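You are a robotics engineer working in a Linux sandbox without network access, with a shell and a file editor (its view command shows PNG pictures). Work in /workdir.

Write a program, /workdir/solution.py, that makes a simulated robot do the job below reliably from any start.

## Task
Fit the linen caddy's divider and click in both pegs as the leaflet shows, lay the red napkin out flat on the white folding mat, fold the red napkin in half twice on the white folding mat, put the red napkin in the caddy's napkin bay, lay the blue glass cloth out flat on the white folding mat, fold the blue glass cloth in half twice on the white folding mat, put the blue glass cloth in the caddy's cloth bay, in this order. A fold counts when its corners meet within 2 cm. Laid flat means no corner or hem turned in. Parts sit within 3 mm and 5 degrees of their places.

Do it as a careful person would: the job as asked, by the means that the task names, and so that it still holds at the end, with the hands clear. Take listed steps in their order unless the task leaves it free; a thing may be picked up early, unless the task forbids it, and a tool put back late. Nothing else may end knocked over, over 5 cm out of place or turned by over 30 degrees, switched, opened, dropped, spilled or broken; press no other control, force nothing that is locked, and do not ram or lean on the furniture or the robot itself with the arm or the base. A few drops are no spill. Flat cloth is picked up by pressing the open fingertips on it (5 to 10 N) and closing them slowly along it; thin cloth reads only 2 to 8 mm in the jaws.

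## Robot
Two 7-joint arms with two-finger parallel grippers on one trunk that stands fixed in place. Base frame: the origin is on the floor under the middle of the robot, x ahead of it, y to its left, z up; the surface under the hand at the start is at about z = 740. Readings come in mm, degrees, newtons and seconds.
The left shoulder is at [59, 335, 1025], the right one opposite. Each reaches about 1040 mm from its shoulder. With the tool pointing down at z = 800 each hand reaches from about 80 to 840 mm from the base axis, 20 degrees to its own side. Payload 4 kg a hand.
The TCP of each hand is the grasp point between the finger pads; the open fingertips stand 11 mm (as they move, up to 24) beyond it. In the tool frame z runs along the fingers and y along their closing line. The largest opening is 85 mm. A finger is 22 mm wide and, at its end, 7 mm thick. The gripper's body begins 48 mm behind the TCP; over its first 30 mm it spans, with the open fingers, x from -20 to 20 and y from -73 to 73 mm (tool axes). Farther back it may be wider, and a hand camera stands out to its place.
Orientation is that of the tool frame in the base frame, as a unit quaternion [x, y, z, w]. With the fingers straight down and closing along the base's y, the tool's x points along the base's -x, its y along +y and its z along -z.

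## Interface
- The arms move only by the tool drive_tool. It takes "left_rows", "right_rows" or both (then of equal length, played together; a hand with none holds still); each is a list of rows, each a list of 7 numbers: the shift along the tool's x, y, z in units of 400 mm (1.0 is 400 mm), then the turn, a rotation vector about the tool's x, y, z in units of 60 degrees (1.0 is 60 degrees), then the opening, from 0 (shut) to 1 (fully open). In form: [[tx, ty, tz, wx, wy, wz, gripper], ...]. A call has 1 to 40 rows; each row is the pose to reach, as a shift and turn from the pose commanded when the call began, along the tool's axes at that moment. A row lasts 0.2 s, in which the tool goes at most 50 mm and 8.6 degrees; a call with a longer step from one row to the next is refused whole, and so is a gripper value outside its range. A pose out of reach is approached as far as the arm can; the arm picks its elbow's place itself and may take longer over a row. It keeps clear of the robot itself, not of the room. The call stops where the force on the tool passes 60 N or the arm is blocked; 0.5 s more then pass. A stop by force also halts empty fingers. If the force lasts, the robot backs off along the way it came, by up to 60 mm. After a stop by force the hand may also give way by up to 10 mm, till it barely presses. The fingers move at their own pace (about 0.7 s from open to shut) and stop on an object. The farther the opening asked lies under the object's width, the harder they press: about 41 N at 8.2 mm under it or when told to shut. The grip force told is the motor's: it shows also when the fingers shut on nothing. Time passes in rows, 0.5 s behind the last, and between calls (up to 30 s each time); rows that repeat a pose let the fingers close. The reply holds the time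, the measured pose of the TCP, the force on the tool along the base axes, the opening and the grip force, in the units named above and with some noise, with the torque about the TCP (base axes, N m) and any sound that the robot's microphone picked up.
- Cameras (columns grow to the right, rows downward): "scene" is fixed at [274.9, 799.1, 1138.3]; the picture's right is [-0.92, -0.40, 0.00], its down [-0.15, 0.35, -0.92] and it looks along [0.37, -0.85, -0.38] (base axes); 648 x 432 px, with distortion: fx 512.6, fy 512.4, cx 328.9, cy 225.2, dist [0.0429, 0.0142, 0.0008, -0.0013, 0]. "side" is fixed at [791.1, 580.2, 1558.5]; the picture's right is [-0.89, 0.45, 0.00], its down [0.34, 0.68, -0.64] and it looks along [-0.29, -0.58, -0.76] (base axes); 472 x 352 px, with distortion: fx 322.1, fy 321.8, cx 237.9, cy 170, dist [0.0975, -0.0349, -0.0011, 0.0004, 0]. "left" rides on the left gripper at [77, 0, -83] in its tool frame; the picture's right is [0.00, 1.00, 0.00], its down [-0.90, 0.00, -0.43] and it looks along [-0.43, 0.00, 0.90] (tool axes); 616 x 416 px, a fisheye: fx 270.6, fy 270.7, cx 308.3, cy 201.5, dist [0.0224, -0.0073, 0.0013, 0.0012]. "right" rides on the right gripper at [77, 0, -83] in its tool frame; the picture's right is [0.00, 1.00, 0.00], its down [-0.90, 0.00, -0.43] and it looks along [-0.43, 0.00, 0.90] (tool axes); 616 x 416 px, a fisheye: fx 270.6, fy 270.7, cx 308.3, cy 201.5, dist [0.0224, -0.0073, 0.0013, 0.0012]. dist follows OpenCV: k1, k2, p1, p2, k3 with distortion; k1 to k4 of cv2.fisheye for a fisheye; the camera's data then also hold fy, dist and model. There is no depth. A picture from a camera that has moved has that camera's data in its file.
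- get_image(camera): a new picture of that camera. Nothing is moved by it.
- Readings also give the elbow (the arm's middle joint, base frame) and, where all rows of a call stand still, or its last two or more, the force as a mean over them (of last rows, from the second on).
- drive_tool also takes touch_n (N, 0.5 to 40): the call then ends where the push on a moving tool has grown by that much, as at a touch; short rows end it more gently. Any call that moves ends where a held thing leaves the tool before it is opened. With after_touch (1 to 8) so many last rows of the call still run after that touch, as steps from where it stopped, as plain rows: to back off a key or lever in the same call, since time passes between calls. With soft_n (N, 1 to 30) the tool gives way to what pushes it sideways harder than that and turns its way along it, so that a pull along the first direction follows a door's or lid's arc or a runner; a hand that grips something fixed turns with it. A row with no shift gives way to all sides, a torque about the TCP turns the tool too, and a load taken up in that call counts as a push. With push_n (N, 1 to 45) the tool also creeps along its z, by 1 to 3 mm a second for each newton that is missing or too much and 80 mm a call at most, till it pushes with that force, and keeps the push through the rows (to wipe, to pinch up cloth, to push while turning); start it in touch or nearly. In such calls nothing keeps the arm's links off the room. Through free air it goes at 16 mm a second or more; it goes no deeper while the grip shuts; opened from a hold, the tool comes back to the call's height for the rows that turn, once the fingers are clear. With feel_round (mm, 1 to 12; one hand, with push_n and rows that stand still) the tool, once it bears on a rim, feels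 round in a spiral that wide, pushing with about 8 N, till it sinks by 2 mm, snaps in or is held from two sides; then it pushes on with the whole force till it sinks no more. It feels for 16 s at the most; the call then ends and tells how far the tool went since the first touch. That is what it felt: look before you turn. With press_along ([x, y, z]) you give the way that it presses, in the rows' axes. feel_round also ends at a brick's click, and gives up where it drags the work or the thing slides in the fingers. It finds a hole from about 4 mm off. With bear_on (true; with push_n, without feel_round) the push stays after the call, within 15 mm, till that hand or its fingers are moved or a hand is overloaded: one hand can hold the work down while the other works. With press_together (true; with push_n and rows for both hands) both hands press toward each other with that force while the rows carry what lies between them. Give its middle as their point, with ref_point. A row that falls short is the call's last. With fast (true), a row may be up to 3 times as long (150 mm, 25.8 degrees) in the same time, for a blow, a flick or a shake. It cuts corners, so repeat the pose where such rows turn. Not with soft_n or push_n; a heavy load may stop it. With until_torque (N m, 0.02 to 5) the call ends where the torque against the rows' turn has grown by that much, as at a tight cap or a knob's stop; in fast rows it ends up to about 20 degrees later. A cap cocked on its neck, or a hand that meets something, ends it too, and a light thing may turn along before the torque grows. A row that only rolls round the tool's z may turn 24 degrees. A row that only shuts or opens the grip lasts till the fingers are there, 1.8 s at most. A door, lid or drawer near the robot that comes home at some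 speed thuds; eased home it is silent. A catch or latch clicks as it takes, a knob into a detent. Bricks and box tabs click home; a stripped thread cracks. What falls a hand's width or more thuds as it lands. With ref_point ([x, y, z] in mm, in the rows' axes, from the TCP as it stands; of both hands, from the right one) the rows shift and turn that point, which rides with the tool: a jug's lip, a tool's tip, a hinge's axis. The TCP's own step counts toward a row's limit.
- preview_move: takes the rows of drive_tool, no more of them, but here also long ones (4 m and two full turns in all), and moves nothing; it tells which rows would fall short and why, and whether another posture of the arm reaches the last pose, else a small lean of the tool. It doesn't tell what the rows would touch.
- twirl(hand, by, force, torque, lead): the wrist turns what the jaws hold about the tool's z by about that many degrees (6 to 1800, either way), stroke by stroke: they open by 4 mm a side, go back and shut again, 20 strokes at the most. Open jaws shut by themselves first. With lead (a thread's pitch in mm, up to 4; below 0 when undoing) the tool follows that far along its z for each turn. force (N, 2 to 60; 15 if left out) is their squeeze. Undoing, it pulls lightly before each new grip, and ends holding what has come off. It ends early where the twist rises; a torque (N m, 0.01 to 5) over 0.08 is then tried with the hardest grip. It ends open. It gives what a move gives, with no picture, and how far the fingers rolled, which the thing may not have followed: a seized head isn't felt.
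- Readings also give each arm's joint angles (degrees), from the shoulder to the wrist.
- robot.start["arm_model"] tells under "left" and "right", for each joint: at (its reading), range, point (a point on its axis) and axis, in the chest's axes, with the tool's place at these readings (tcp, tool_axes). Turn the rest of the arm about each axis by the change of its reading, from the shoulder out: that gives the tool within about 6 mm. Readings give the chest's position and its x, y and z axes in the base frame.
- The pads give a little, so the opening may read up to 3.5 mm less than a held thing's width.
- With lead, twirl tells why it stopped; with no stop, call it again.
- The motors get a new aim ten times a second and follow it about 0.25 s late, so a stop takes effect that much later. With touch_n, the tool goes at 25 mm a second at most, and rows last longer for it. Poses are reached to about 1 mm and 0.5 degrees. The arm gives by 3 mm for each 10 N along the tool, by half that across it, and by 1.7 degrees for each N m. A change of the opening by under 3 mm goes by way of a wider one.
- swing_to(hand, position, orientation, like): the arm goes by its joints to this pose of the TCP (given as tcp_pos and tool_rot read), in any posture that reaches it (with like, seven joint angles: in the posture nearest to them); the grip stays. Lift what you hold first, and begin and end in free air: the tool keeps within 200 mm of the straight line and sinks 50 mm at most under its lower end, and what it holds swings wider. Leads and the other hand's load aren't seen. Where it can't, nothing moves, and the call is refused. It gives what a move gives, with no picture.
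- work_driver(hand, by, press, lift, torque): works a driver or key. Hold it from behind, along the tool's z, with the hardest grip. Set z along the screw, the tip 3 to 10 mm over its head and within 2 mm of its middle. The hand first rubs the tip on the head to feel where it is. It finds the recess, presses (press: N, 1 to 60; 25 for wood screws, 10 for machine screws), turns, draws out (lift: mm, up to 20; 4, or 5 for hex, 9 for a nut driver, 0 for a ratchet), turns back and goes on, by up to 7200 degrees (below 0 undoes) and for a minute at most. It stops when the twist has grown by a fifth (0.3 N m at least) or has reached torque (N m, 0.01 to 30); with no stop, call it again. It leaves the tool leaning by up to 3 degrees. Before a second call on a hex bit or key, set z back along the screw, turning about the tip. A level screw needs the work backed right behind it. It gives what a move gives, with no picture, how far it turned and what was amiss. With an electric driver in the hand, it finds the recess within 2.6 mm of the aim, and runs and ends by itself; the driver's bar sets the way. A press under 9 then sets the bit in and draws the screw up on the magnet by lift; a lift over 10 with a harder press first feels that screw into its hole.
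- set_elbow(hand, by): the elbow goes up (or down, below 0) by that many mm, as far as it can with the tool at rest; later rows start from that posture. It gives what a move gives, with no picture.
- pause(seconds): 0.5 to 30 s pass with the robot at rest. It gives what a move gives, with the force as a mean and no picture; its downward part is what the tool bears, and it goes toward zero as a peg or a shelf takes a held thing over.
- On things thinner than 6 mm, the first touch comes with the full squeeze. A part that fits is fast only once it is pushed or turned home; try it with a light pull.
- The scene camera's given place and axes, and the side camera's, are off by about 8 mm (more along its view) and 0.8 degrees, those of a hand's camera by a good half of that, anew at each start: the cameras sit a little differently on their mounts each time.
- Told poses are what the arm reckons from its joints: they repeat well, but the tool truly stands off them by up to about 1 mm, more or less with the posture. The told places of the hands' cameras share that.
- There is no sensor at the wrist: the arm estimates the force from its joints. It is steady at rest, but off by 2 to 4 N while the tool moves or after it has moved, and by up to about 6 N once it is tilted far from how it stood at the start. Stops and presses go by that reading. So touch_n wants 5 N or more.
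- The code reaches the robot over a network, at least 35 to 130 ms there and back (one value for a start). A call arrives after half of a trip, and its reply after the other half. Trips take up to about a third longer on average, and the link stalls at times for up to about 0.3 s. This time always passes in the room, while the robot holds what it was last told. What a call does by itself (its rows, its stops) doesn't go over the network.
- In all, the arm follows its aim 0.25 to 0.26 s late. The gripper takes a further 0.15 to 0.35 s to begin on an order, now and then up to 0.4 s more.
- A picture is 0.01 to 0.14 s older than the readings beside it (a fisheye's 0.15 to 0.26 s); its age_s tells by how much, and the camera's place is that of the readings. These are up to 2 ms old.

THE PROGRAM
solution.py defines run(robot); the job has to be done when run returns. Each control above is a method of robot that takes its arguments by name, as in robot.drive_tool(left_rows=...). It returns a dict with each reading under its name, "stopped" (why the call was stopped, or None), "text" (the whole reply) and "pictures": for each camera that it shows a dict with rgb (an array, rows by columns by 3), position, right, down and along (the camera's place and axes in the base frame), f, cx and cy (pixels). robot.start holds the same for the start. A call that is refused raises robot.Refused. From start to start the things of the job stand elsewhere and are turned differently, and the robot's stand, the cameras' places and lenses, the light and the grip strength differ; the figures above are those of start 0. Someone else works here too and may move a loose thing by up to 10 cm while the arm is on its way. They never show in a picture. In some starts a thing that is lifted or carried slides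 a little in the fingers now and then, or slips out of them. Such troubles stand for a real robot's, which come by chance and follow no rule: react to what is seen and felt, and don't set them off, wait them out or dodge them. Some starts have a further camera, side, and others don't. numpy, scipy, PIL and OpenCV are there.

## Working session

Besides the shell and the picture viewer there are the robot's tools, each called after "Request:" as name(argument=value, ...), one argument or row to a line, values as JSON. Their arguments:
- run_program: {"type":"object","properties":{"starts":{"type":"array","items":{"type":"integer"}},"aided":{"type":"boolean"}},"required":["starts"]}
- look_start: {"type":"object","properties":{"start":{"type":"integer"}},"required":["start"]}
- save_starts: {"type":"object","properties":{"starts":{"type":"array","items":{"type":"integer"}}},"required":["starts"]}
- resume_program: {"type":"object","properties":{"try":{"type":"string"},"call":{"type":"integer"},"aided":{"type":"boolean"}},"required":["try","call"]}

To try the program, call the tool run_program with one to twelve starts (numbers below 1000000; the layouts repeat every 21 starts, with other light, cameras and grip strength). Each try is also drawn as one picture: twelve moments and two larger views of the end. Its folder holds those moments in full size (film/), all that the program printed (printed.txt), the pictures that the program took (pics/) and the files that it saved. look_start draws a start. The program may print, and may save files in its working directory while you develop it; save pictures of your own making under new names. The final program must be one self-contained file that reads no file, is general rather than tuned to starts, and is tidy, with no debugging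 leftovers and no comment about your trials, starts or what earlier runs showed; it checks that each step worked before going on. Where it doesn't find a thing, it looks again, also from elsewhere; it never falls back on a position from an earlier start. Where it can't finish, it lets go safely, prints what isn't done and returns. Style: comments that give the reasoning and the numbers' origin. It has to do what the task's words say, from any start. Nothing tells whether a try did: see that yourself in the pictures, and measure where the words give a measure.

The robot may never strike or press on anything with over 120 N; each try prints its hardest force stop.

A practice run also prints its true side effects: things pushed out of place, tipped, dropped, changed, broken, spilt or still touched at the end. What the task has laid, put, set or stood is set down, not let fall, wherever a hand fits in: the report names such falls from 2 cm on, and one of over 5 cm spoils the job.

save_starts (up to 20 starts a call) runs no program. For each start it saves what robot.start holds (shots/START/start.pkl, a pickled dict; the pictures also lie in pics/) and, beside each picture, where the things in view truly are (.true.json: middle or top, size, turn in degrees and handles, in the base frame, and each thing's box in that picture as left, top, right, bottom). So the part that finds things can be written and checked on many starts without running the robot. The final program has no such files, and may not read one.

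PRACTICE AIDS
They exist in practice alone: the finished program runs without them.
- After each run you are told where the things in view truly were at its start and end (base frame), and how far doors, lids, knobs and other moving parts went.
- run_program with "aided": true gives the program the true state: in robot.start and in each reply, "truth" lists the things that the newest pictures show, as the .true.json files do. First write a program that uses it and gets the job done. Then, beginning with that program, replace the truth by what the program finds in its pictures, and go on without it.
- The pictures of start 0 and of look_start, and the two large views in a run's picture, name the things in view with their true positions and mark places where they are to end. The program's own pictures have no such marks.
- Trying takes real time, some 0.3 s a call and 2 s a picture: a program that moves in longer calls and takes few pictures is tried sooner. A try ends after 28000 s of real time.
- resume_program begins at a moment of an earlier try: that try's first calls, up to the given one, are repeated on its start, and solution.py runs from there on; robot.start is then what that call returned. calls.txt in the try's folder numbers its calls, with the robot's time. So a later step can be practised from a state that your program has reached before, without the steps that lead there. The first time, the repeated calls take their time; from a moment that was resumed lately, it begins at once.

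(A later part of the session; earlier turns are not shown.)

```bash
cd /workdir; cat src/75_hands.py src/50_bench.py src/70_outline.py; cat dev/devhead.py dev/mk.sh dev/setup_part.py
```

```text
# ---------------------------------------------------------------- handling cloth

# A point of a hand's course. `tips` are places for the fingertips' lowest point, all with the same
# tool axes. The fingers close along `way`. `pitch` puts the wrist ahead along the way and `roll` to
# the left of it; each degree that reach takes from the pitch costs `firm`.
Station = collections.namedtuple('Station', 'tips way pitch firm opening roll care', defaults=(0, 0, 0))
# A pinch: the outer finger lands `outside` an edge and the inner one `width` mm farther `inward`.
# Of that width the outer finger covers `sweep`. It is lower by `drop`, which lets it scrape the mat.
# A leaning fingertip scrapes with one corner only, so each square degree of lean costs `care`.
Grip = collections.namedtuple('Grip', 'edge inward width outside sweep drop care')

LAYER = 1.2  # the thickness of cloth under a fingertip
WIPE = 38.0
LEANS = np.arange(-44, 45, 4.0)


def edge_grip(bench, edge, inward, width, outside=6, drop=2.2):
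    """A pinch on the cloth's edge. The wider it is, the better it holds and the more it kinks the cloth.

    The inner finger holds the cloth still and the outer one sweeps, but only as far as the mat's
    edge if it lands beside the mat: it would catch on that step."""
    steps = np.arange(0, width + 1, 2.0)
    ends = edge + (steps[:, None, None] - outside) * inward + np.outer(np.arange(-11, 12, 2), np.cross(UP, inward))
    inside = (MAT_HALF - np.abs((ends - bench.mat) @ bench.mat_axes)[..., :2]).min(2).max(1)
    catches = inside[0] < 2 and inside.max() > -2
    return Grip(edge, inward, width, outside, steps[np.argmax(inside > -4)] if catches else width, drop,
                np.interp(width, (44, 52), (0.15, 0.03)))


def anchor(grip):
    """Where the fingers meet."""
    return grip.edge + (grip.sweep - grip.outside) * grip.inward


def pinch_station(bench, grip):
    outer, inner = (grip.edge + (along - grip.outside) * grip.inward for along in (0, grip.width))
    drop = grip.drop + bench.floor(inner) - bench.floor(outer)
    return Station([at((outer + inner) / 2, bench.floor(outer))], grip.inward, -np.degrees(drop / grip.width), 4, grip.width, 0, grip.care)


def release_station(tips, way, pitch=15, wipe=WIPE):
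    """Pinched cloth stands upright in the jaws; pitched ahead, it falls forward when they open."""
    return Station([tips, tips + wipe * way], way, pitch, 0.6, 16)


def hand_options(bench, hand, course, facing, liked):
    """For each lean about the closing line that the hand may grip with: its cost and the poses along a course.

    `liked` is the lean of a grip that is already made."""
    arm, every = bench.bot.arm[hand], np.arange(len(LEANS))
    gripping = LEANS if liked is None else np.full(len(LEANS), liked)
    total, chosen, wound = (0.4 * np.abs(gripping) + course[0].care * gripping ** 2) * (liked is None), [], None
    for tips, way, pitch, firm, opening, roll, _ in course:
        # Only in free air may the hand roll otherwise than wished.
        changes, rolls = grid(np.arange(-60, 61, 5) if firm < 1 else [0],
                              roll + np.arange(-45, 46, 15) if firm < 0.3 else [roll]).T
        axes = turn(np.cross(UP, way), pitch + changes) @ tool(bearing(way) + 90 * facing, LEANS[:, None] - facing * rolls)
        offsets = -TIP * axes[..., 2] + (np.abs(axes[..., 2, :2]) @ [11, opening / 2 + 4])[..., None] * UP
        cost = firm * np.abs(changes) + 0.12 * np.abs(rolls - roll)
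        for point in tips:
            cost = cost + np.interp(arm.slack(point + offsets, axes), (-300, 6, 60), (900, 1, 0))
            obstacles = bench.obstacles_near(point) if point[2] < CADDY_FLOOR + 70 else []
            if obstacles:
                cost = cost + np.interp(clearance(point + offsets, axes, opening, obstacles), (-40, 3, 8), (1500, 40, 0))
        # A change of lean twists the cloth in the jaws, and the last joint can't pass from one of its ends to the other.
        twist = np.abs(LEANS - gripping[:, None])[..., None]
        cost = cost + (1e3 * twist if firm >= 1 else firm * (0.2 * twist + 0.012 * twist ** 2))
        last_joint = arm.wrist(tips[0] + offsets, axes)[3]
        cost = cost + np.interp(np.abs(last_joint), (110, 135, 160), (0, 2, 15))
        if wound is not None:
            cost = cost + np.maximum(np.abs(last_joint - wound[:, None, None]) - 100, 0)
        if not chosen and liked is not None:
            cost = cost + 1e3 * (every[:, None] != every)[..., None]
        best = np.unravel_index(cost.reshape(len(LEANS), -1).argmin(1), last_joint.shape)
        total, wound = total + cost[(every, *best)], last_joint[best]
        chosen.append([(tips[0] + offset, rot, None) for offset, rot in zip(offsets[best], axes[best])])
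    return list(zip(total, zip(*chosen)))


def plan(bench, courses, facings=None, leans=None, room=28):
    """The cheapest poses along one or two hands' courses that keep the arms apart, and their cost.

    Two courses end together. A facing is 1 for the camera left of the way and -1 for right."""
    options = [sorted((option for facing in ((1, -1) if facings is None else facings[hand])
                       for option in hand_options(bench, hand, course, facing, leans[hand] if leans else None)),
                      key=lambda option: option[0])[:20] for hand, course in courses.items()]
    opening = min(max(course[0].opening for course in courses.values()), 36)
    for choice in sorted(itertools.product(*options), key=lambda choice: sum(cost for cost, _ in choice)):
        poses = {hand: list(option[1]) for hand, option in zip(courses, choice)}
        if len(poses) == 1 or all(bench.bot.gap(*pair, opening) > room for pair in zip(poses['left'][::-1], poses['right'][::-1])):
            return sum(cost for cost, _ in choice), poses
    return np.inf, None


def lean_of(axes):
    return np.degrees(np.arcsin(axes[2, 0]))


def facing_of(axes, way):
    return 1 if np.cross(way, axes[:, 0])[2] > 0 else -1


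def facing_away(grips):
    """Facings that keep two hands' cameras on their outer sides."""
    middle = np.mean([anchor(grip) for grip in grips.values()], 0)
    return {h: (1 if np.cross(grip.inward, anchor(grip) - middle)[2] > 0 else -1,) for h, grip in grips.items()}


def hover(bench, grips, poses):
    """Go above the first poses of the courses, and tell whether the robot finds all of them in reach."""
    bot = bench.bot
    for hand in set(HANDS) - set(grips):
        bench.alone(HANDS[hand == 'left'])
    # Hands that work side by side turn into their poses farther apart.
    middle = np.mean([poses[h][0][0] for h in grips], 0)
    aside = {h: unit(poses[h][0][0] - middle) * max(110 - length(poses[h][0][0] - middle), 0) for h in grips}
    above = {h: poses[h][0][0] + aside[h] + 70 * UP for h in grips}
    try:
        bot.travel({h: (above[h], bot.arm[h].eased([above[h]], poses[h][0][1]), grip.width) for h, grip in grips.items()})
        bot.go({h: [(poses[h][0][0] + 48 * UP, poses[h][0][1], None)] for h in grips}, step=30, rest=1)
    except Unreached:
        return False
    bot.raise_elbows(grips)
    joints(bench, 'hover')  #DEV
    return bot.reaches(poses)


def first_in_reach(bench, options, dearest=150):
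    """Hover for the cheapest of (cost, grips, poses, ...) that the robot can carry out, and return it."""
    for option in sorted(options, key=lambda option: option[0])[:4]:
        if option[0] < dearest and hover(bench, *option[1:3]):
            return option
    raise Setback('the arms would not reach')


def pinch(bench, grips, poses, press=12):
    """Press the open fingertips down and close them slowly, then lift a little to see that they hold.

    Returns by how much each hand's grip lies farther from the edge than was planned."""
    bot, deeper = bench.bot, {}
    for attempt in range(3):
        # A miss has pushed the edge in, under the inner finger. So the next try is wider on that side, and more level.
        widths = {h: grip.width + 9 * attempt for h, grip in grips.items()}
        sweeps = {h: (2 * grip.sweep / grip.width - 1) * grip.inward for h, grip in grips.items()}
        starts = {h: (poses[h][0][0] + 3.6 * attempt * sweeps[h] - (TIP - finger_reach(widths[h])) * UP,
                      turn(np.cross(UP, grip.inward), 0.3 * attempt * np.degrees(grip.drop / grip.width)) @ poses[h][0][1], widths[h])
                  for h, grip in grips.items()}
        room = min(clearance(*starts[h], bench.obstacles_near(anchor(grip))) for h, grip in grips.items())
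        if attempt and room < 2:
            break
        deeper.update({h: 8 * attempt * grip.sweep / grip.width for h, grip in grips.items()})
        if bot.go({h: [(place + rise * UP, axes, width) for rise in (22, 22, 22, 4)[0 if attempt else 2:]]
                   for h, (place, axes, width) in starts.items()}, step=30, rest=1, **{'touch_n': 12} if room < 12 else {})['stopped']:
            if any(bot.place(h)[2] > starts[h][0][2] + 12 for h in grips):
                raise Setback('a hand has met something on its way down')
        first = dict(widths)  #DEV
        for _ in range(3):
            # The push takes a second to build up. A row that only shuts would last till the fingers are there, hence
            # the 0.3 mm to and fro.
            widths = {h: bot.opening(h) for h in grips}
            shares = np.r_[0, 0, 0, 0, np.linspace(0, 1, 3 + int(max(widths.values()) / 5)), 1]
            if not bot.drive({h: [(bot.place(h) + 0.42 * widths[h] * share * sweeps[h] + 0.3 * (k % 2) * grip.inward,
                                   bot.axes(h), widths[h] * (1 - share)) for k, share in enumerate(shares)]
                              for h, grip in grips.items()}, push_n=press)['stopped']:
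                break
        # The first 4 mm only take the push off, which lets the jaws finish closing.
        bot.drive({h: [(bot.place(h) + rise * UP, bot.axes(h), 0) for rise in (4, 4.3, 4)] for h in grips})
        if any(bot.opening(h) > 16 for h in grips):
            bot.go({h: [(None, None, widths[h]), (bot.place(h) + 60 * UP, None, None)] for h in grips})
            raise Setback('the fingers caught on something hard')
        bot.drive({h: [(bot.place(h) + rise * UP + rise / 2 * sweeps[h], bot.axes(h), 0) for rise in (8, 15, 15)] for h in grips})
        print('  pinched', [(h[0], 'W%d' % first[h], 'lean%d' % lean_of(bot.axes(h)), bot.opening(h)) for h in grips], in_jaws(bench, grips))  #DEV
        grips = {h: grip for h, grip in grips.items() if not bot.holding(h, 1.15)}
        if not grips:
            return deeper
    raise Setback('the fingers missed the cloth')


def room_ahead(bench, place, axes, opening, way, wanted):
    """How much of a wanted way a hand can go before it comes within 3 mm of the caddy or the holder."""
    steps = np.arange(0, wanted + 1, 2.0)
    blocked = clearance(place + steps[:, None] * way, axes, opening, bench.obstacles()) < 3
    return steps[max(blocked.argmax() - 1, 0)] if blocked.any() else wanted


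def release(bench, ways, wipe=WIPE):
    """Open while moving on, so that the rear finger stays behind the cloth and then strokes it down."""
    bot = bench.bot
    starts = {h: bot.place(h) for h in ways}
    room = {h: room_ahead(bench, starts[h], bot.axes(h), 16, way, wipe) for h, way in ways.items()}
    bot.drive({h: [(starts[h] + min(ahead, room[h]) * way, bot.axes(h), 16) for ahead in (0, 1, 3, 5, 6, 6)] for h, way in ways.items()})
    bot.go({h: [(starts[h] + room[h] * way + rise * UP, None, None) for rise in (0, 30)] for h, way in ways.items()}, step=12)


def smoothing_station(bench, pin, outward, layers):
    """The sweeping finger is pitched up enough to pass over the layers without dragging them."""
    return Station([at(pin + along * outward, bench.floor(pin) + 0.3 + LAYER * layers) for along in (4, 35)],
                   outward, P.get('sweep_pitch', -0.8 - 0.4 * layers), 4, 70, 0, 0.03)


def smooth(bench, pins, layers=1):
    """Hold the cloth down with one finger and sweep the other one outward over it, by opening the jaws.

    That turns down what stands up, opens what is turned in on top and draws out ridges, all without
    shifting the cloth. `pins` lists (where the holding finger goes, the way outward); two hands
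    work at a time where they can."""
    bot, pins = bench.bot, list(pins)

    def pose(hand, opening, rise):
        station, axes = stations[hand], poses[hand][0][1]
        across = axes[:, 1] * np.sign(axes[:, 1] @ station.way)
        return (station.tips[0] + (opening / 2 - 4) * across - finger_reach(opening) * axes[:, 2]
                + (11 * abs(axes[2, 0]) + rise) * UP, axes)

    while pins:
        options = []
        for shares in [{h: 0} for h in HANDS] + [dict(zip(HANDS, pair)) for k in range(1, len(pins)) for pair in ((0, k), (k, 0))]:
            if len(shares) == 1 or (pins[shares['left']][0] - pins[shares['right']][0])[1] > 120:
                stations = {h: smoothing_station(bench, *pins[k], layers) for h, k in shares.items()}
                cost, poses = plan(bench, {h: [station] for h, station in stations.items()})
                options.append((cost - 12 * len(shares), shares, stations, poses))
        cost, shares, stations, poses = min(options, key=lambda option: option[0])
        pins = [pin for k, pin in enumerate(pins) if k not in shares.values()]
        if cost > 60:
            print('  smooth skipped', round(cost))  #DEV
            continue
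        bot.travel({h: (*pose(h, 8, 30), 8) if h in shares else bot.parked(h) for h in HANDS}, level=830)
        bot.go({h: [(*pose(h, 8, 4), 8)] for h in shares}, step=25, rest=1)
        # The fingers begin a row later than the arm, so they are told a row earlier.
        openings = np.r_[8, 8, 8, np.linspace(8, 70, 13), 70, 70]
        bot.drive({h: [(*pose(h, before, 4 - 0.3 * (k % 2)), opening) for k, (before, opening) in enumerate(zip(openings, openings[1:]))]
                   for h in shares}, push_n=P['ironF'])
        print('  smoothed', round(cost), [(h[0], 'lean%d' % lean_of(bot.axes(h)), 'z%.1f' % (bot.place(h) - pose(h, 70, 0)[0])[2], bot.opening(h), bot.force(h).round().tolist()) for h in shares], bot.state['stopped'] or '')  #DEV
        bot.go({h: [(bot.place(h) + 30 * UP, None, None)] for h in shares}, step=25)


def drag(bench, hand):
    """Let the cloth hang from one hand and lay it out toward the right, so that a corner trails on the mat."""
    bot = bench.bot
    start, end = bench.on_mat(10, 135), bench.on_mat(P['drag_x'], -215)
    way = unit(end - start)
    # The longest hang is the diagonal, 420 mm.
    course = [Station([start + (end - start) * share + rise * UP], way, 10, 0.1)
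              for share, rise in ((0, 420), (0.05, 330), (0.45, 150), (0.86, 45))]
    poses = plan(bench, {hand: course + [release_station(end + 6 * UP, way, 25)]}, leans={hand: 0})[1][hand]
    bot.travel({hand: poses[0]}, rest=2, level=1020)
    bot.raise_elbows([hand])
< truncated lines 250-516 >
...   t,M,g=_mounts[s,h]; R=Rotation.from_matrix(camera_axes(c)@np.linalg.inv(M)).as_matrix(); return c['position']-R@t,R,g
def probe(bench,what,tag=''):
    b=bench.bot
    if 'truth' not in b.state: return
    n={'red':'red marker peg','blue':'blue marker peg','divider':'caddy divider'}[what]
    b.picture('scene'); t=truth(b,n); c=truth(b,'linen caddy')
    print('   TRUTH',tag,what,t and (t['centre'],t['yaw'],t['tilt']),'caddy',c and (c['centre'][:2],c['yaw']))
def log(*a,end='\n'):
    global _logf
    if _logf is None: _logf=open('log.txt','w')
    _logf.write(' '.join(str(x) for x in a)+end); _logf.flush()
print=log
_NAMES={'red':'red napkin','blue':'blue glass cloth'}
_n=[0]; _last={}
def cloth_truth(bench):
    t=truth(bench.bot,_NAMES[bench.colour]) if 'truth' in bench.bot.state else None
    return t
def spreads(c):
    d=lambda i,j:int(np.linalg.norm(c[i]-c[j]))
    return [d(0,1),d(1,2),d(2,3),d(3,0),d(0,2),d(1,3)]
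def cloth_probe(bench,tag):
    t=cloth_truth(bench)
    if t:
        c=np.array(t['own_corners']); print('  TRUTH',tag,'t=%.0f'%bench.bot.state['time_s'],(c-at(bench.mat,742)).astype(int).tolist(),'open',t['lies_open'],'top',int(t['top_z'])-742,'d',spreads(c))
def sketch(bench,colour,cam,outline,target):
    _n[0]+=1; bench.colour=colour
    v=TopView(cam,target,260,744,1.0); im=np.ascontiguousarray(v.rgb[::-1,::-1,::-1])
    px=lambda p:(int(round(519-(p[1]-v.origin[1]))),int(round(519-(p[0]-v.origin[0]))))
    t=cloth_truth(bench)
    if outline is not None:
        for p in outline.rim[::3]: cv2.circle(im,px(p),0,(0,255,0),-1)
    if t:
        for k,p in enumerate(t['own_corners']): cv2.circle(im,px(p),4,(0,255,255),1); cv2.putText(im,'%d:%d'%(k,p[2]-742),(px(p)[0]+5,px(p)[1]),0,0.5,(0,0,0),1)
    cv2.putText(im,'%d t%.0f %s'%(_n[0],bench.bot.state['time_s'],t and t['lies_open']),(5,25),0,0.8,(255,0,255),2)
    _last.update(im=im,px=px,name='look%02d.jpg'%_n[0]); cv2.imwrite(_last['name'],im)
    pickle.dump(dict(colour=colour,rim=outline and outline.rim,truth=t,mat=bench.mat,cam={k:x for k,x in cam.items() if k not in ('red','blue','white','grey','light')},tint=bench.eyes.tint[cam['hand']],target=target),open('look%02d.pkl'%_n[0],'wb'))
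    print('LOOK',_n[0],colour,outline and 'area %.2f box %s whole %s'%(outline.area/CLOTH_SIDES[colour].prod(),length(outline.box-np.roll(outline.box,1,0))[:2],outline.whole)); cloth_probe(bench,'')
def mark(bench,tag,grips,odds):
    t=cloth_truth(bench); near=[]
    for g in grips:
        cv2.arrowedLine(_last['im'],_last['px'](g.edge-g.outside*g.inward),_last['px'](g.edge+(g.width-g.outside)*g.inward),(255,0,255),2)
        if t: d=length((np.array(t['own_corners'])-g.edge)[:,:2]); o=np.array(t['own_corners'])[d.argmin()]-g.edge; near.append(('c%d'%d.argmin(),int(o@g.inward),int(o@np.cross(UP,g.inward)),'z%d'%(o[2]+g.edge[2]-742)))
    cv2.putText(_last['im'],tag,(5,510),0,0.7,(255,0,255),2); cv2.imwrite(_last['name'],_last['im'])
    print(' MOVE',tag,np.round(odds,2).tolist(),near)
def checkpoint(bench,tag):
    api=bench.bot.api; ov=bench.overview; al=bench.eyes.album; st=bench.bot.state
    bench.bot.api=None; bench.overview=[]; bench.eyes.album={h:[None]*8 for h in HANDS}; bench.bot.state={k:v for k,v in st.items() if k!='pictures'}
    d={k:v for k,v in bench.__dict__.items() if k not in ('bot','eyes','caddy')}
    pickle.dump(dict(empty=bench.bot.empty,bench=d,caddy=bench.caddy.__dict__,error=bench.eyes.error,tint=bench.eyes.tint,arm_model=st['arm_model']),open('bench.pkl','wb'))
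    bench.bot.api=api; bench.overview=ov; bench.eyes.album=al; bench.bot.state=st
    print('CHECKPOINT',tag,'t',st['time_s'],'real %.0f'%(time.time()-_t0),'cpu %.0f'%time.process_time())
_t0=time.time()
def restored(robot,folder):
    d=pickle.load(open('/workdir/runs/%s/bench.pkl'%folder,'rb')); robot.start.setdefault('arm_model',d['arm_model']); robot.start.setdefault('pictures',{})
    bench=Bench(robot); bench.__dict__.update(d['bench']); bench.caddy=Caddy.__new__(Caddy); bench.caddy.__dict__.update(d['caddy'])
    bench.bot.empty=d.get('empty',bench.bot.empty); bench.eyes.error,bench.eyes.tint=d['error'],d['tint']; bench.eyes.album={h:[None]*8 for h in HANDS}
    return bench
def own(bench): return np.array(cloth_truth(bench)['own_corners'])
def joints(bench,tag=''): print('   q',tag,{h[0]:np.round(bench.bot.state[h+'_joint angles']).astype(int).tolist() for h in HANDS})
def in_jaws(bench,hands):
    t=cloth_truth(bench); out=''
    if t:
        for h in hands:
            d=(np.array(t['own_corners'])-bench.bot.tips(h))@bench.bot.axes(h); o=np.argsort(length(d))
            for k in [o[0]]+[j for j in o[1:] if length(d[j])<45]: out+=' %s:c%d%s'%(h[0],k,(d[k]*[1,1,-1]).round().astype(int).tolist())
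    return out
def START():
    import re
    m=re.search(r'start(\d+)',os.getcwd()); return int(m.group(1)) if m else -1
P=dict(short=2,drag_x=-30,until=260,tipW=32,wider=9,press=12,stow='spine',spineW=46,iron=1.5,ironF=8,beyond=True,first=(50,38,2.2),second=[(50,42,4)],level1=8,level2=12,fsmooth=True)
def defects(bench,corners,gaps):
    t=cloth_truth(bench)
    if t is None or corners is None: return
    out=''
    for k,c in enumerate(np.array(t['own_corners'])):
        j=length((corners-c)[:,:2]).argmin(); u=unit(corners.mean(0)-corners[j]); d=c-corners[j]; m=corners[j]-bench.mat
        out+=' c%d%s%s(in %.0f side %.0f z %.0f gap %.0f)'%(k,'NF'[int(m[0]>0)],'RL'[int(m[1]>0)],d@u,d@np.cross(UP,u),c[2]-742,gaps[j])
    print('  DEFECTS',out,'d',spreads(np.array(t['own_corners']))[:4],'open',t['lies_open'])
def jaw_pictures(bench,hands,tag):
    if 'truth' not in bench.bot.state: return
    for h in hands:
        cam=bench.eyes.look(h); _n.append(0); b=bench.bot
        d=(own(bench)-b.tips(h))@b.axes(h)*[1,1,-1]
        pickle.dump(dict(cam={k:x for k,x in cam.items() if k not in ('red','blue','white','grey','light')},tint=bench.eyes.tint[h],colour=bench.colour,d=d,o=b.opening(h),tag=tag),open('jaw%02d.pkl'%len(_n),'wb'))
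def close_up(bench,point,tag):
    if 'truth' not in bench.bot.state: return
    h='left' if point[1]>bench.mat[1] else 'right'
    try:
        bench.alone(h); cam=bench.eyes.view(h,point,190)
    except Setback: return
    pickle.dump(dict(cam={k:x for k,x in cam.items() if k not in ('red','blue','white','grey','light')},tint=bench.eyes.tint[h],colour=bench.colour,corners=own(bench),point=point),open('close_%s.pkl'%tag,'wb'))
ROUNDS=14
MASKS=[]
def report(bench,tag,outline):
    t=cloth_truth(bench); c,g=outline.corners(); out='%s t=%.0f sides %s'%(tag,bench.bot.state['time_s'],length(c-np.roll(c,1,0)).round().astype(int).tolist())
    if t:
        T=np.array(t['own_corners']); D=length((T[:,None]-T)[...,:2]); Z=(T[:,2]-742).astype(int).tolist()
        if tag=='ONCE':
            pr=min(([(0,1),(3,2)],[(0,3),(1,2)]),key=lambda pr:sum(D[p] for p in pr)); out+=' ERR %s'%[(p,(T[p[1]]-T[p[0]]).round().astype(int).tolist()) for p in pr]
        else: out+=' SPREAD xy %.0f 3d %.0f %s'%(D.max(),length(T[:,None]-T).max(),(T-T.mean(0))[:,:2].round().astype(int).tolist())
        out+=' z %s top %d'%(Z,t['top_z']-742)
    if tag=='STOWED': L=bench.caddy.local(outline.rim)-bench.caddy.local(bench.caddy.bay(bench.colour)); out+=' in bay %s %s'%(L.min(0)[:2].round(),L.max(0)[:2].round())
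    print(out); checkpoint(bench,tag)
P.update(short=2,first=(20,40,2.2),second=[(20,41,3.6),(22,42,3.6)],level1=5,level2=9,stow='hem',stowW=42,stowalong=22,stowdrop=4.5)
_L={}
def layers(bench,grips,way):
    """note which corners a fold moves"""
    t=cloth_truth(bench)
    if not t: return
    c=own(bench); order=np.argsort(c@way)
    if t['lies_open']>0.7:
        _L.clear(); _L['first']=way; _L['pairs']={}
        for h,g in grips.items():
            top=min(order[:2],key=lambda k:length(c[k]-g.edge)); side=np.cross(UP,way); side=side*np.sign(side@(c[top]-c.mean(0)))
            _L['pairs'][h]=(top,max(order[2:],key=lambda k:c[k]@side),side)
    elif 'pairs' in _L:
        _L['second']=way; a,b=sorted(_L['pairs'].values(),key=lambda p:-p[2]@way); _L['stack']=[a[1],a[0],b[0],b[1]]
def report(bench,tag,outline):
    t=cloth_truth(bench); c,g=outline.corners(); out='%s t=%.0f sides %s'%(tag,bench.bot.state['time_s'],length(c-np.roll(c,1,0)).round().astype(int).tolist())
    if t and 'pairs' in _L:
        T=np.array(t['own_corners']); D=length((T[:,None]-T)[...,:2]); Z=(T[:,2]-742).astype(int)
        if tag=='ONCE':
            for h,(a,b,side) in sorted(_L['pairs'].items()): d=T[a]-T[b]; out+=' %s(ahead %.0f in %.0f z %d/%d)'%(h[0],d@_L['first'],-d@side,Z[a],Z[b])
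        elif 'stack' in _L:
            S=_L['stack']; out+=' SPREAD xy %.0f 3d %.0f'%(D.max(),length(T[:,None]-T).max())
            ax=np.array([_L['second'],_L['first']]) if tag=='TWICE' else np.eye(3)[:2]
            out+=' L2-4 %s z %s'%(((T[S[1:]]-T[S[0]])@ax.T).round().astype(int).tolist(),Z[S].tolist())
        out+=' top %d'%(t['top_z']-742)
    if tag=='STOWED': L=bench.caddy.local(outline.rim)-bench.caddy.local(bench.caddy.bay(bench.colour)); out+=' in bay %s %s'%(L.min(0)[:2].round(),L.max(0)[:2].round())
    print(out); checkpoint(bench,tag)
def cs(bench, tag):
    if not cloth_truth(bench): return
    T = own(bench) - at(bench.mat, 742); print(' ', tag, 't%.0f' % bench.bot.state['time_s'], T.round().astype(int).tolist(), 'top', int(cloth_truth(bench)['top_z'] - 742), 'd', spreads(T), 'open', cloth_truth(bench)['lies_open'])
def snap(bench, tag, cams=('scene', 'side')):
    for c in cams:
        try: cv2.imwrite('snap%02d_%s_%s.png' % (len(_n), tag, c), bench.bot.picture(c)['rgb'][..., ::-1])
        except Exception as e: pass
    _n.append(0)
def own_or_none(bench): return own(bench) if cloth_truth(bench) else None
def moved(bench, before, shifts):
    if before is not None: print('   nudged', [s[:2].round().astype(int).tolist() for s in shifts], '->', (own(bench) - before).round().astype(int).tolist())
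def felt(bench, asked, heights):
    T = own_or_none(bench); out = ''
    for h, (point, inwards) in asked.items():
        out += ' | %s %.1f F%.0f' % (h[0], heights[h], bench.bot.force(h)[2])
        if T is not None and len(inwards): out += ' %s' % [int(min((point - c) @ n for n in inwards)) for c in T if length((c - point)[:2]) < 90]
    print('   felt', out)
P.update(nudgeF=5)
ROUNDS=30
P.update(first=(20,40,10,2.2),second=[(22,41,7,3.3),(18,42,8,3.6)],stand1=23,stand2=17,level1=6,level2=9,press=12,press2=15,trial=1,peels=1,closed=1,until=330)
P.update(cap=500)
def caddy_probe(bench):
    c=truth(bench.bot,'linen caddy')
    if c:
        print('   caddy seen', (bench.caddy.middle+0*bench.caddy.y)[:2].round(1), '%.1f'%bearing(bench.caddy.x), 'true', c['centre'][:2], c['yaw'], bench.pegged)
DROPS=[]
def dev_drop(bench,hand,what):
    for d in DROPS:
        if d[0]==what:
            DROPS.remove(d); b=bench.bot; print('DEV DROP',d)
            b.move(hand,b.place(hand)+np.array(d[1],float), turn(UP,d[2])@b.axes(hand)); b.drive({hand:[(b.place(hand)+[k*8,0,k*3],b.axes(hand),40) for k in range(5)]}); b.pause(1)
            raise Setback('it slid from the fingers')
def own_or_none(bench): return own(bench) if getattr(bench,'colour',None) and cloth_truth(bench) else None

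def dev_drop(bench,hand,what):
    for d in DROPS:
        if d[0]==what:
            DROPS.remove(d); b=bench.bot; print('DEV DROP',d)
            p=b.place(hand)+np.array(d[1],float); R=b.arm[hand].eased([p],turn([0,1,0],d[3] if len(d)>3 else 0)@turn(UP,d[2])@b.axes(hand))
            b.move(hand,p,R); b.drive({hand:[(b.place(hand)+[-k*8,0,k*3],b.axes(hand),40) for k in range(5)]}); b.pause(1)
            raise Setback('it slid from the fingers')
def stack(bench, tag):
    t=cloth_truth(bench)
    if not t or 'pairs' not in _L: return
    T=np.array(t['own_corners']); Z=(T[:,2]-742).astype(int); out='   %s t%.0f'%(tag,bench.bot.state['time_s'])
    if 'stack' not in _L:
        for h,(a,b,side) in sorted(_L['pairs'].items()): d=T[a]-T[b]; out+=' %s(ahead %.0f in %.0f z %d/%d)'%(h[0],d@_L['first'],-d@side,Z[a],Z[b])
    else:
        S=_L['stack']; ax=np.array([_L['second'],_L['first']])
        out+=' SPREAD 3d %.0f L2-4 %s z %s'%(length(T[:,None]-T).max(),((T[S[1:]]-T[S[0]])@ax.T).round().astype(int).tolist(),Z[S].tolist())
    print(out)
def close_up(bench,point,tag):
    if 'truth' not in bench.bot.state: return
    h='left' if point[1]>bench.mat[1]+50 else 'right'
    try:
        bench.alone(h); cam=bench.eyes.view(h,at(point,744),150)
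    except Setback: return
    pickle.dump(dict(cam={k:x for k,x in cam.items() if k not in ('red','blue','white','grey','light')},tint=bench.eyes.tint[h],colour=bench.colour,corners=own(bench),point=point,L=dict(_L)),open('close_%s%d.pkl'%(tag,bench.bot.state['time_s']),'wb'))
P.update(first=((32,32),(17,17),4),second=((32,40),(16,30),0),give=8,pitch=20,level1=5,level2=8,prefer=30,aligns=2,closeups=True,press2=12)
P.update(first=((32,32),(17,17),(3,3)),second=((32,40),(17,30),(-4,0)),aligns=3,drawF=5,stowW=38,closeups=False)
def layers(bench,grips,way):
    """note which corners a fold moves"""
    t=cloth_truth(bench)
    if not t: return
    c=own(bench); order=np.argsort(c@way)
    if t['lies_open']>0.7:
        _L.clear(); _L['first']=way; _L['pairs']={}
        for h,g in grips.items():
            top=min(order[:2],key=lambda k:length(c[k]-g.edge)); side=np.cross(UP,way); side=side*np.sign(side@(c[top]-c.mean(0)))
            _L['pairs'][h]=(top,max(order[2:],key=lambda k:c[k]@side),side)
    elif 'pairs' in _L:
        _L['second']=way; a,b=sorted(_L['pairs'].values(),key=lambda p:-p[2]@way); _L['stack']=[a[1],a[0],b[0],b[1]]
#!/bin/bash
# mk.sh experiment.py -> solution.py (library + dev helpers + experiment); also dev/lib.py
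cd /workdir
cat src/[1-8]*.py dev/devhead.py > dev/lib.py
[ -n "$1" ] && cat dev/lib.py "$1" > solution.py && python3 -m py_compile solution.py
exit 0
import traceback
def setup(robot):
    bench=Bench(robot); bench.survey(); bot=bench.bot
    allt={x['name']:x for x in list(robot.start['truth'])+list(bench.bot.state['truth'])}
    t=allt.get('parts holder') or allt['caddy divider']; c=np.array(t['centre']); a=heading(t['yaw'])
    if t['name']!='parts holder': c=c-[17,0,0]
    bench.holder=[(c-75*a,c+75*a,35,HOLDER_TOP),(c+[17,0,0]-94*a,c+[17,0,0]+94*a,12,804)]
    for n,x in allt.items():
        if 'peg' in n:
            p=np.array(x['centre'])
            if np.all(np.abs(p-bench.mat)[:2]<205):
                h='left' if p[1]>bench.mat[1] else 'right'; bench.alone(h)
                place,axes=bot.arm[h].easy(at(p,748),0,TIP)
                bot.travel({h:(place+45*UP,axes,60)}); bot.go({h:[(place,axes,60),(place,axes,0)]},rest=3)
                try: bot.travel({h:(*bot.arm[h].easy(np.array([bench.mat[0]-80,bench.mat[1]+480 if h=='left' else -720,790]),0,TIP),None)})
                except Setback: pass
                bot.go({h:[(None,None,60)]},rest=1); bot.move(h,bot.place(h)+80*UP)
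            else: MASKS.append(p)
    return bench
```

```bash
cd /workdir; sed -n 245,280p src/75_hands.py; cat src/50_bench.py src/70_outline.py; cat dev/e70.py; cat dev/fl.sh
```

```text
    course = [Station([start + (end - start) * share + rise * UP], way, 10, 0.1)
              for share, rise in ((0, 420), (0.05, 330), (0.45, 150), (0.86, 45))]
    poses = plan(bench, {hand: course + [release_station(end + 6 * UP, way, 25)]}, leans={hand: 0})[1][hand]
    bot.travel({hand: poses[0]}, rest=2, level=1020)
    bot.raise_elbows([hand])
    bot.go({hand: poses[1:]}, step=35)
    head = bot.tips(hand)
    release(bench, {hand: way})
    return head, way


def put_down(bench):
    """After a setback: lay down whatever cloth is still held, and lift the hands clear."""
    bot = bench.bot
    high = [h for h in HANDS if bot.holding(h) and bot.tips(h)[2] > CADDY_RIM + 30]
    try:
        if len(high) == 2:
            # The plain way for two hands: ahead and down as far as they get, without turning.
            shift = bench.on_mat(110, -20, MAT_TOP + 25) - (bot.tips('left') + bot.tips('right')) / 2
            bot.drive({h: bot.between(bot.pose(h), (bot.place(h) + shift, bot.axes(h), 0), 16) for h in HANDS})
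            high = [h for h in HANDS if bot.tips(h)[2] > CADDY_RIM + 30][-1:]
        free = [h for h in HANDS if h not in high]
        bot.go({h: [(None, None, max(bot.asked[h], 25))] for h in free}, rest=3)
        bot.travel({h: bot.parked(h) for h in free})
        for hand in high:
            drag(bench, hand)
    except Setback as trouble:
        print('  put_down:', trouble)  #DEV
        for hand in HANDS:
            if bot.holding(hand):
                place, axes, _ = bot.pose(hand)
                level = CADDY_RIM + 60 if clearance(at(place, MAT_TOP + 45), axes, 30, bench.obstacles()) < 5 else MAT_TOP + 45
                bot.drive({hand: bot.between(bot.pose(hand), (at(place, level), axes, 0), 14)})
            bot.drive({hand: [(bot.place(hand) + rise * UP, bot.axes(hand), 40) for rise in (0, 0, 0, 30, 60)]})


# ---------------------------------------------------------------- the workplace

class Bench:
    """The robot, its cameras and what is known of the table."""

    def __init__(self, robot):
        self.bot = Robot(robot)
        self.eyes = Eyes(self.bot)
        self.mat = None  # the middle of its top
        self.mat_axes = None
        self.caddy = None
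        self.pegged = []  # the colours of the pegs that are in
        self.holder = []  # as obstacles
        self.overview = []

    def survey(self):
        """Look over the table from three sides with each hand: it shows the things and calibrates the cameras."""
        bot, eyes = self.bot, self.eyes
        posts = {'left': np.array([480.0, 200, 1010]), 'right': np.array([480.0, -230, 1010])}
        for hand in HANDS:
            # The arms may start wound up; a swing brings each into the elbow-up posture.
            if not bot.swing(hand, posts[hand], tool(0, 15)):
                bot.travel({hand: (posts[hand], tool(0, 15), None)})
        bot.go({h: [(None, None, 0)] for h in HANDS}, rest=3)
        bot.empty = {h: bot.opening(h) for h in HANDS}
        print('empty', bot.empty)  #DEV
        for yaw, lean in ((80, 40), (-80, 40), (0, 15)):
            bot.go({h: [(posts[h], tool(yaw, lean), bot.FULL)] for h in HANDS}, rest=2)
            for hand in HANDS:
                eyes.album[hand].append(eyes.noted(hand, bot.picture(hand)))
        for hand in HANDS:
            eyes.learn_mount(hand, posts[hand])
        taken = eyes.album['left'][-3:] + eyes.album['right'][-3:]
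        mat = find_mat([eyes.corrected(cam) for cam in taken[1:4] + taken[5:]])
        if mat is None:
            raise Setback('the mat is not to be seen')
        self.mat, self.mat_axes = mat[:3], turn(UP, mat[3])
        for hand in HANDS:
            eyes.learn_tint(hand, self.mat)
        self.overview = [eyes.corrected(cam) for cam in taken]
        self.caddy = find_caddy(self.overview, self.mat + [0, 200, 0], 450)
        if self.caddy is None:
            self.search_caddy()

    def alone(self, hand):
        """Park the other hand."""
        other = HANDS[hand == 'left']
        if np.linalg.norm(self.bot.place(other) - self.bot.parked(other)[0]) > 20:
            self.bot.travel({other: self.bot.parked(other)})

    def search_caddy(self, hand='left'):
        self.alone(hand)
        for along, aside in ((0, 380), (200, 380), (-120, 380), (0, 200)):
            target = self.mat + [along, aside, 0]
            found = find_caddy([self.eyes.view(hand, target, 330)], target, 350, self.pegged)
            if found:
                self.caddy = found
                return
        raise Setback("the caddy's sockets are not to be seen")

    def measure_caddy(self, hand='left'):
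        """Look straight down on the sockets. Returns the picture."""
        self.alone(hand)
        for _ in range(2):
            target = (self.caddy.socket('red') + self.caddy.socket('blue')) / 2
            cam = self.eyes.view(hand, target, 220, yaws=bearing(self.caddy.x) + np.array([90, -90]), learn=not self.bot.holding(hand))
            found = find_caddy([cam], target, 250, self.pegged)
            if found:
                self.caddy = found
                caddy_probe(self)  #DEV
                return cam
            self.search_caddy(hand)
        raise Setback("the caddy's sockets are not to be seen")

    def obstacles(self):
        return self.caddy.obstacles() + self.holder

    def obstacles_near(self, point):
        """Those that a hand at work on this point can meet.

        But for the middle of its bays the caddy counts as solid, since fingers astride a wall would pinch it."""
        bays = self.caddy.bay('red'), self.caddy.bay('blue')
        inside = any(np.abs(self.caddy.local(point) - self.caddy.local(bay))[:2].max() < BAY_HALF - 20 for bay in bays)
        solid = [(*bays, 97, CADDY_RIM)] * (not inside)
        return [each for each in self.obstacles() + solid if beside(point, *each[:3]) < 140]

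    def on_mat(self, x, y, z=MAT_TOP):
        return at(self.mat + self.mat_axes @ [x, y, 0], z)

    def floor(self, point):
        """The height of what a thing at this place lies on."""
        if np.all(np.abs(self.caddy.local(point)[:2]) < [194, 97]):
            return CADDY_FLOOR
        return MAT_TOP if np.all(np.abs((point - self.mat) @ self.mat_axes)[:2] < MAT_HALF) else TABLE


# ---------------------------------------------------------------- seeing cloth

CLOTH_SIDES = {'red': np.array([290.0, 290.0]), 'blue': np.array([263.0, 303.0])}  # as they lie when laid out
TAUT_SIDES = {'red': np.array([297.0, 297.0]), 'blue': np.array([275.0, 310.0])}  # and when drawn straight

Vertex = collections.namedtuple('Vertex', 'index point inward angle')


class Outline:
    """A cloth's outline from above: points 2 mm apart, counter-clockwise."""

    def __init__(self, rim, whole):
        self.whole = whole
        flat = rim[:, :2].astype(np.float32)
        if cv2.contourArea(flat, oriented=True) < 0:
            rim = rim[::-1]
        run = np.r_[0, np.cumsum(length(np.diff(rim, axis=0, append=rim[:1])))]
        self.rim = np.stack([np.interp(np.arange(0, run[-1], 2), run[:-1], values, period=run[-1]) for values in rim.T], -1)
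        self.area = cv2.contourArea(flat)
        box = cv2.boxPoints(cv2.minAreaRect(flat))
        self.box = np.insert(box if cv2.contourArea(box, oriented=True) > 0 else box[::-1], 2, rim[0, 2], axis=1).astype(float)
        self.middle = self.box.mean(0)

    def vertices(self):
        """The convex bends of the outline, judged over 24 mm each way."""
        before, after = (np.roll(self.rim, shift, 0) - self.rim for shift in (12, -12))
        angles = np.where(np.cross(after, before)[:, 2] > 0, angle(before, after), 180)
        return [Vertex(k, self.rim[k], unit(unit(before[k]) + unit(after[k])), angles[k])
                for k in np.flatnonzero((angles == ndimage.minimum_filter1d(angles, 21, mode='wrap')) & (angles < 150))]

    def stretch(self, first, last):
        return np.roll(self.rim, -first, 0)[:(last - first) % len(self.rim) + 1]

    def waviness(self, first, last):
        """How far the outline between two of its points strays from the straight line."""
        part = self.stretch(first, last)
        return length(np.cross(part - part[0], unit(part[-1] - part[0]))).max()

    def corners(self):
        """The four corners of a flat cloth, and how far short of each it ends.

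        A corner is where its two hems would meet. Hems bow by 10 mm, so each is followed only near
        the corner, yet beyond the 25 mm that a pinched tip spoils."""
        def meeting(one, other):
            lines = []
            for part in (one, other):
                dx, dy, x, y = cv2.fitLine(part[:, :2].astype(np.float32), cv2.DIST_HUBER, 2, 0.01, 0.01).ravel()
                lines.append((dy, -dx, dx * y - dy * x))
            meet = np.cross(*lines)
            return at(meet / (meet[2] + 1e-9), self.box[0, 2])

        found = []
        for corner in self.box:
            rim = np.roll(self.rim, -int(length(self.rim - corner).argmin()), 0)
            point = meeting(rim[14:48], rim[-48:-14])
            found.append(point if length(point - corner) < 45 and angle(rim[40] - rim[14], rim[-40] - rim[-14]) < 115 else corner)
        return np.array(found), np.array([length(self.rim - corner).min() for corner in found])

    def nearest(self, point):
        return int(length(self.rim - point).argmin())


def outline_in(cam, colour, centre, allowed, z=MAT_TOP + 2):
    """The largest patch of a colour where `allowed` holds, or None if it is too small for a cloth."""
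    view = TopView(cam, centre, 330, z)
    patch = ((np.nan_to_num(shown(cam, colour, view.grid)) > 0.5) & allowed(view.grid)).astype(np.uint8)
    # The glass cloth's white stripes are 6 mm wide.
    patch = cv2.morphologyEx(patch, cv2.MORPH_CLOSE, cv2.getStructuringElement(cv2.MORPH_ELLIPSE, (13, 13)))
    patch = cv2.morphologyEx(patch, cv2.MORPH_OPEN, np.ones((3, 3)))
    rim = max(cv2.findContours(patch, cv2.RETR_EXTERNAL, cv2.CHAIN_APPROX_NONE)[0], key=cv2.contourArea, default=None)
    if rim is None or cv2.contourArea(rim) < 4000:
        return None
    columns, rows = rim[:, 0].T
    whole = ndimage.binary_erosion(view.seen, iterations=4)[rows, columns].all()
    return Outline(ndimage.gaussian_filter1d(view.points(rim[:, 0]), 1.5, axis=0, mode='wrap'), whole)


def see_cloth(bench, colour, around):
    """The cloth's outline from straight above. It is sought around a point first, then all over the table."""
    bot = bench.bot

    def on_table(points):
        # The floor tiles, which are red too, show beyond the table's edge, 25 mm before the mat.
        x, y, _ = np.moveaxis((points - bench.mat) @ bench.mat_axes, -1, 0)
        for p in MASKS: x = np.where(length((points - p)[..., :2]) < 22, 999, x)  #DEV
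        return (x > -MAT_HALF[0] - 22) & (x < 330) & (bench.caddy.local(points)[..., 1] < 95)

    for target in [around] + [bench.on_mat(x, y) for x, y in ((0, -350), (0, 0), (30, 290), (50, -620))]:
        for height in (420, 470, 500):
            hand = 'right' if target[1] < 130 else 'left'
            other = HANDS[hand == 'left']
            bot.travel({hand: bot.viewing(hand, target, height), other: bot.parked(other)}, rest=2)
            cam = bench.eyes.look(hand)
            outline = outline_in(cam, colour, target, on_table)
            sketch(bench, colour, cam, outline, target)  #DEV
            if outline is None:
                break
            if outline.whole and length((outline.middle - target)[:2]) < 130:
                return outline
            target = outline.middle
        else:
            return outline
    raise Setback('the %s cloth is not to be seen' % colour)
import traceback
def run(robot):
    k=START()//21; rng=np.random.default_rng(START())
    if k%3==1: DROPS.append(('divider',[rng.uniform(-100,60),rng.uniform(-280,0),15],rng.uniform(-30,30),rng.choice([0,25,-20])))
    if k%3==2: DROPS.append(('blue',[rng.uniform(-120,0),rng.uniform(-250,-20),10],0)); DROPS.append(('red',[rng.uniform(-20,80),rng.uniform(-150,0),10],0))
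    bench=Bench(robot)
    try:
        bench.survey(); print('T survey',bench.bot.state['time_s'])
        fit_divider(bench); print('T divider',bench.bot.state['time_s'])
        for c in ('blue','red'): fit_peg_home(bench,c); print('T',c,bench.bot.state['time_s'])
        bench.measure_caddy(); print('ALLDONE cpu %.0f'%time.process_time())
    except Setback as e: print('SETBACK', e)
    except Exception: print(traceback.format_exc())
#!/bin/bash
# fl.sh RUN: compact fold log
for d in /workdir/runs/$1*; do echo "== ${d##*/}"; awk '/FLAT|SETBACK|Traceback/{f=1} f' $d/log.txt | grep -v "CHECKPOINT\|LOOK\|^   q \|share\|elbow\| draw \|TRUTH\|nudge end\|  smoothed -\?[0-9]\|ways\|options\|pressed\|MOVE\|over pitch\|overs" | sed 's/sides \[[^]]*\] //; s/SPREAD //; s/ahead //g; s/, /,/g; s/^ *//' | cut -c1-${2:-150}; done
```

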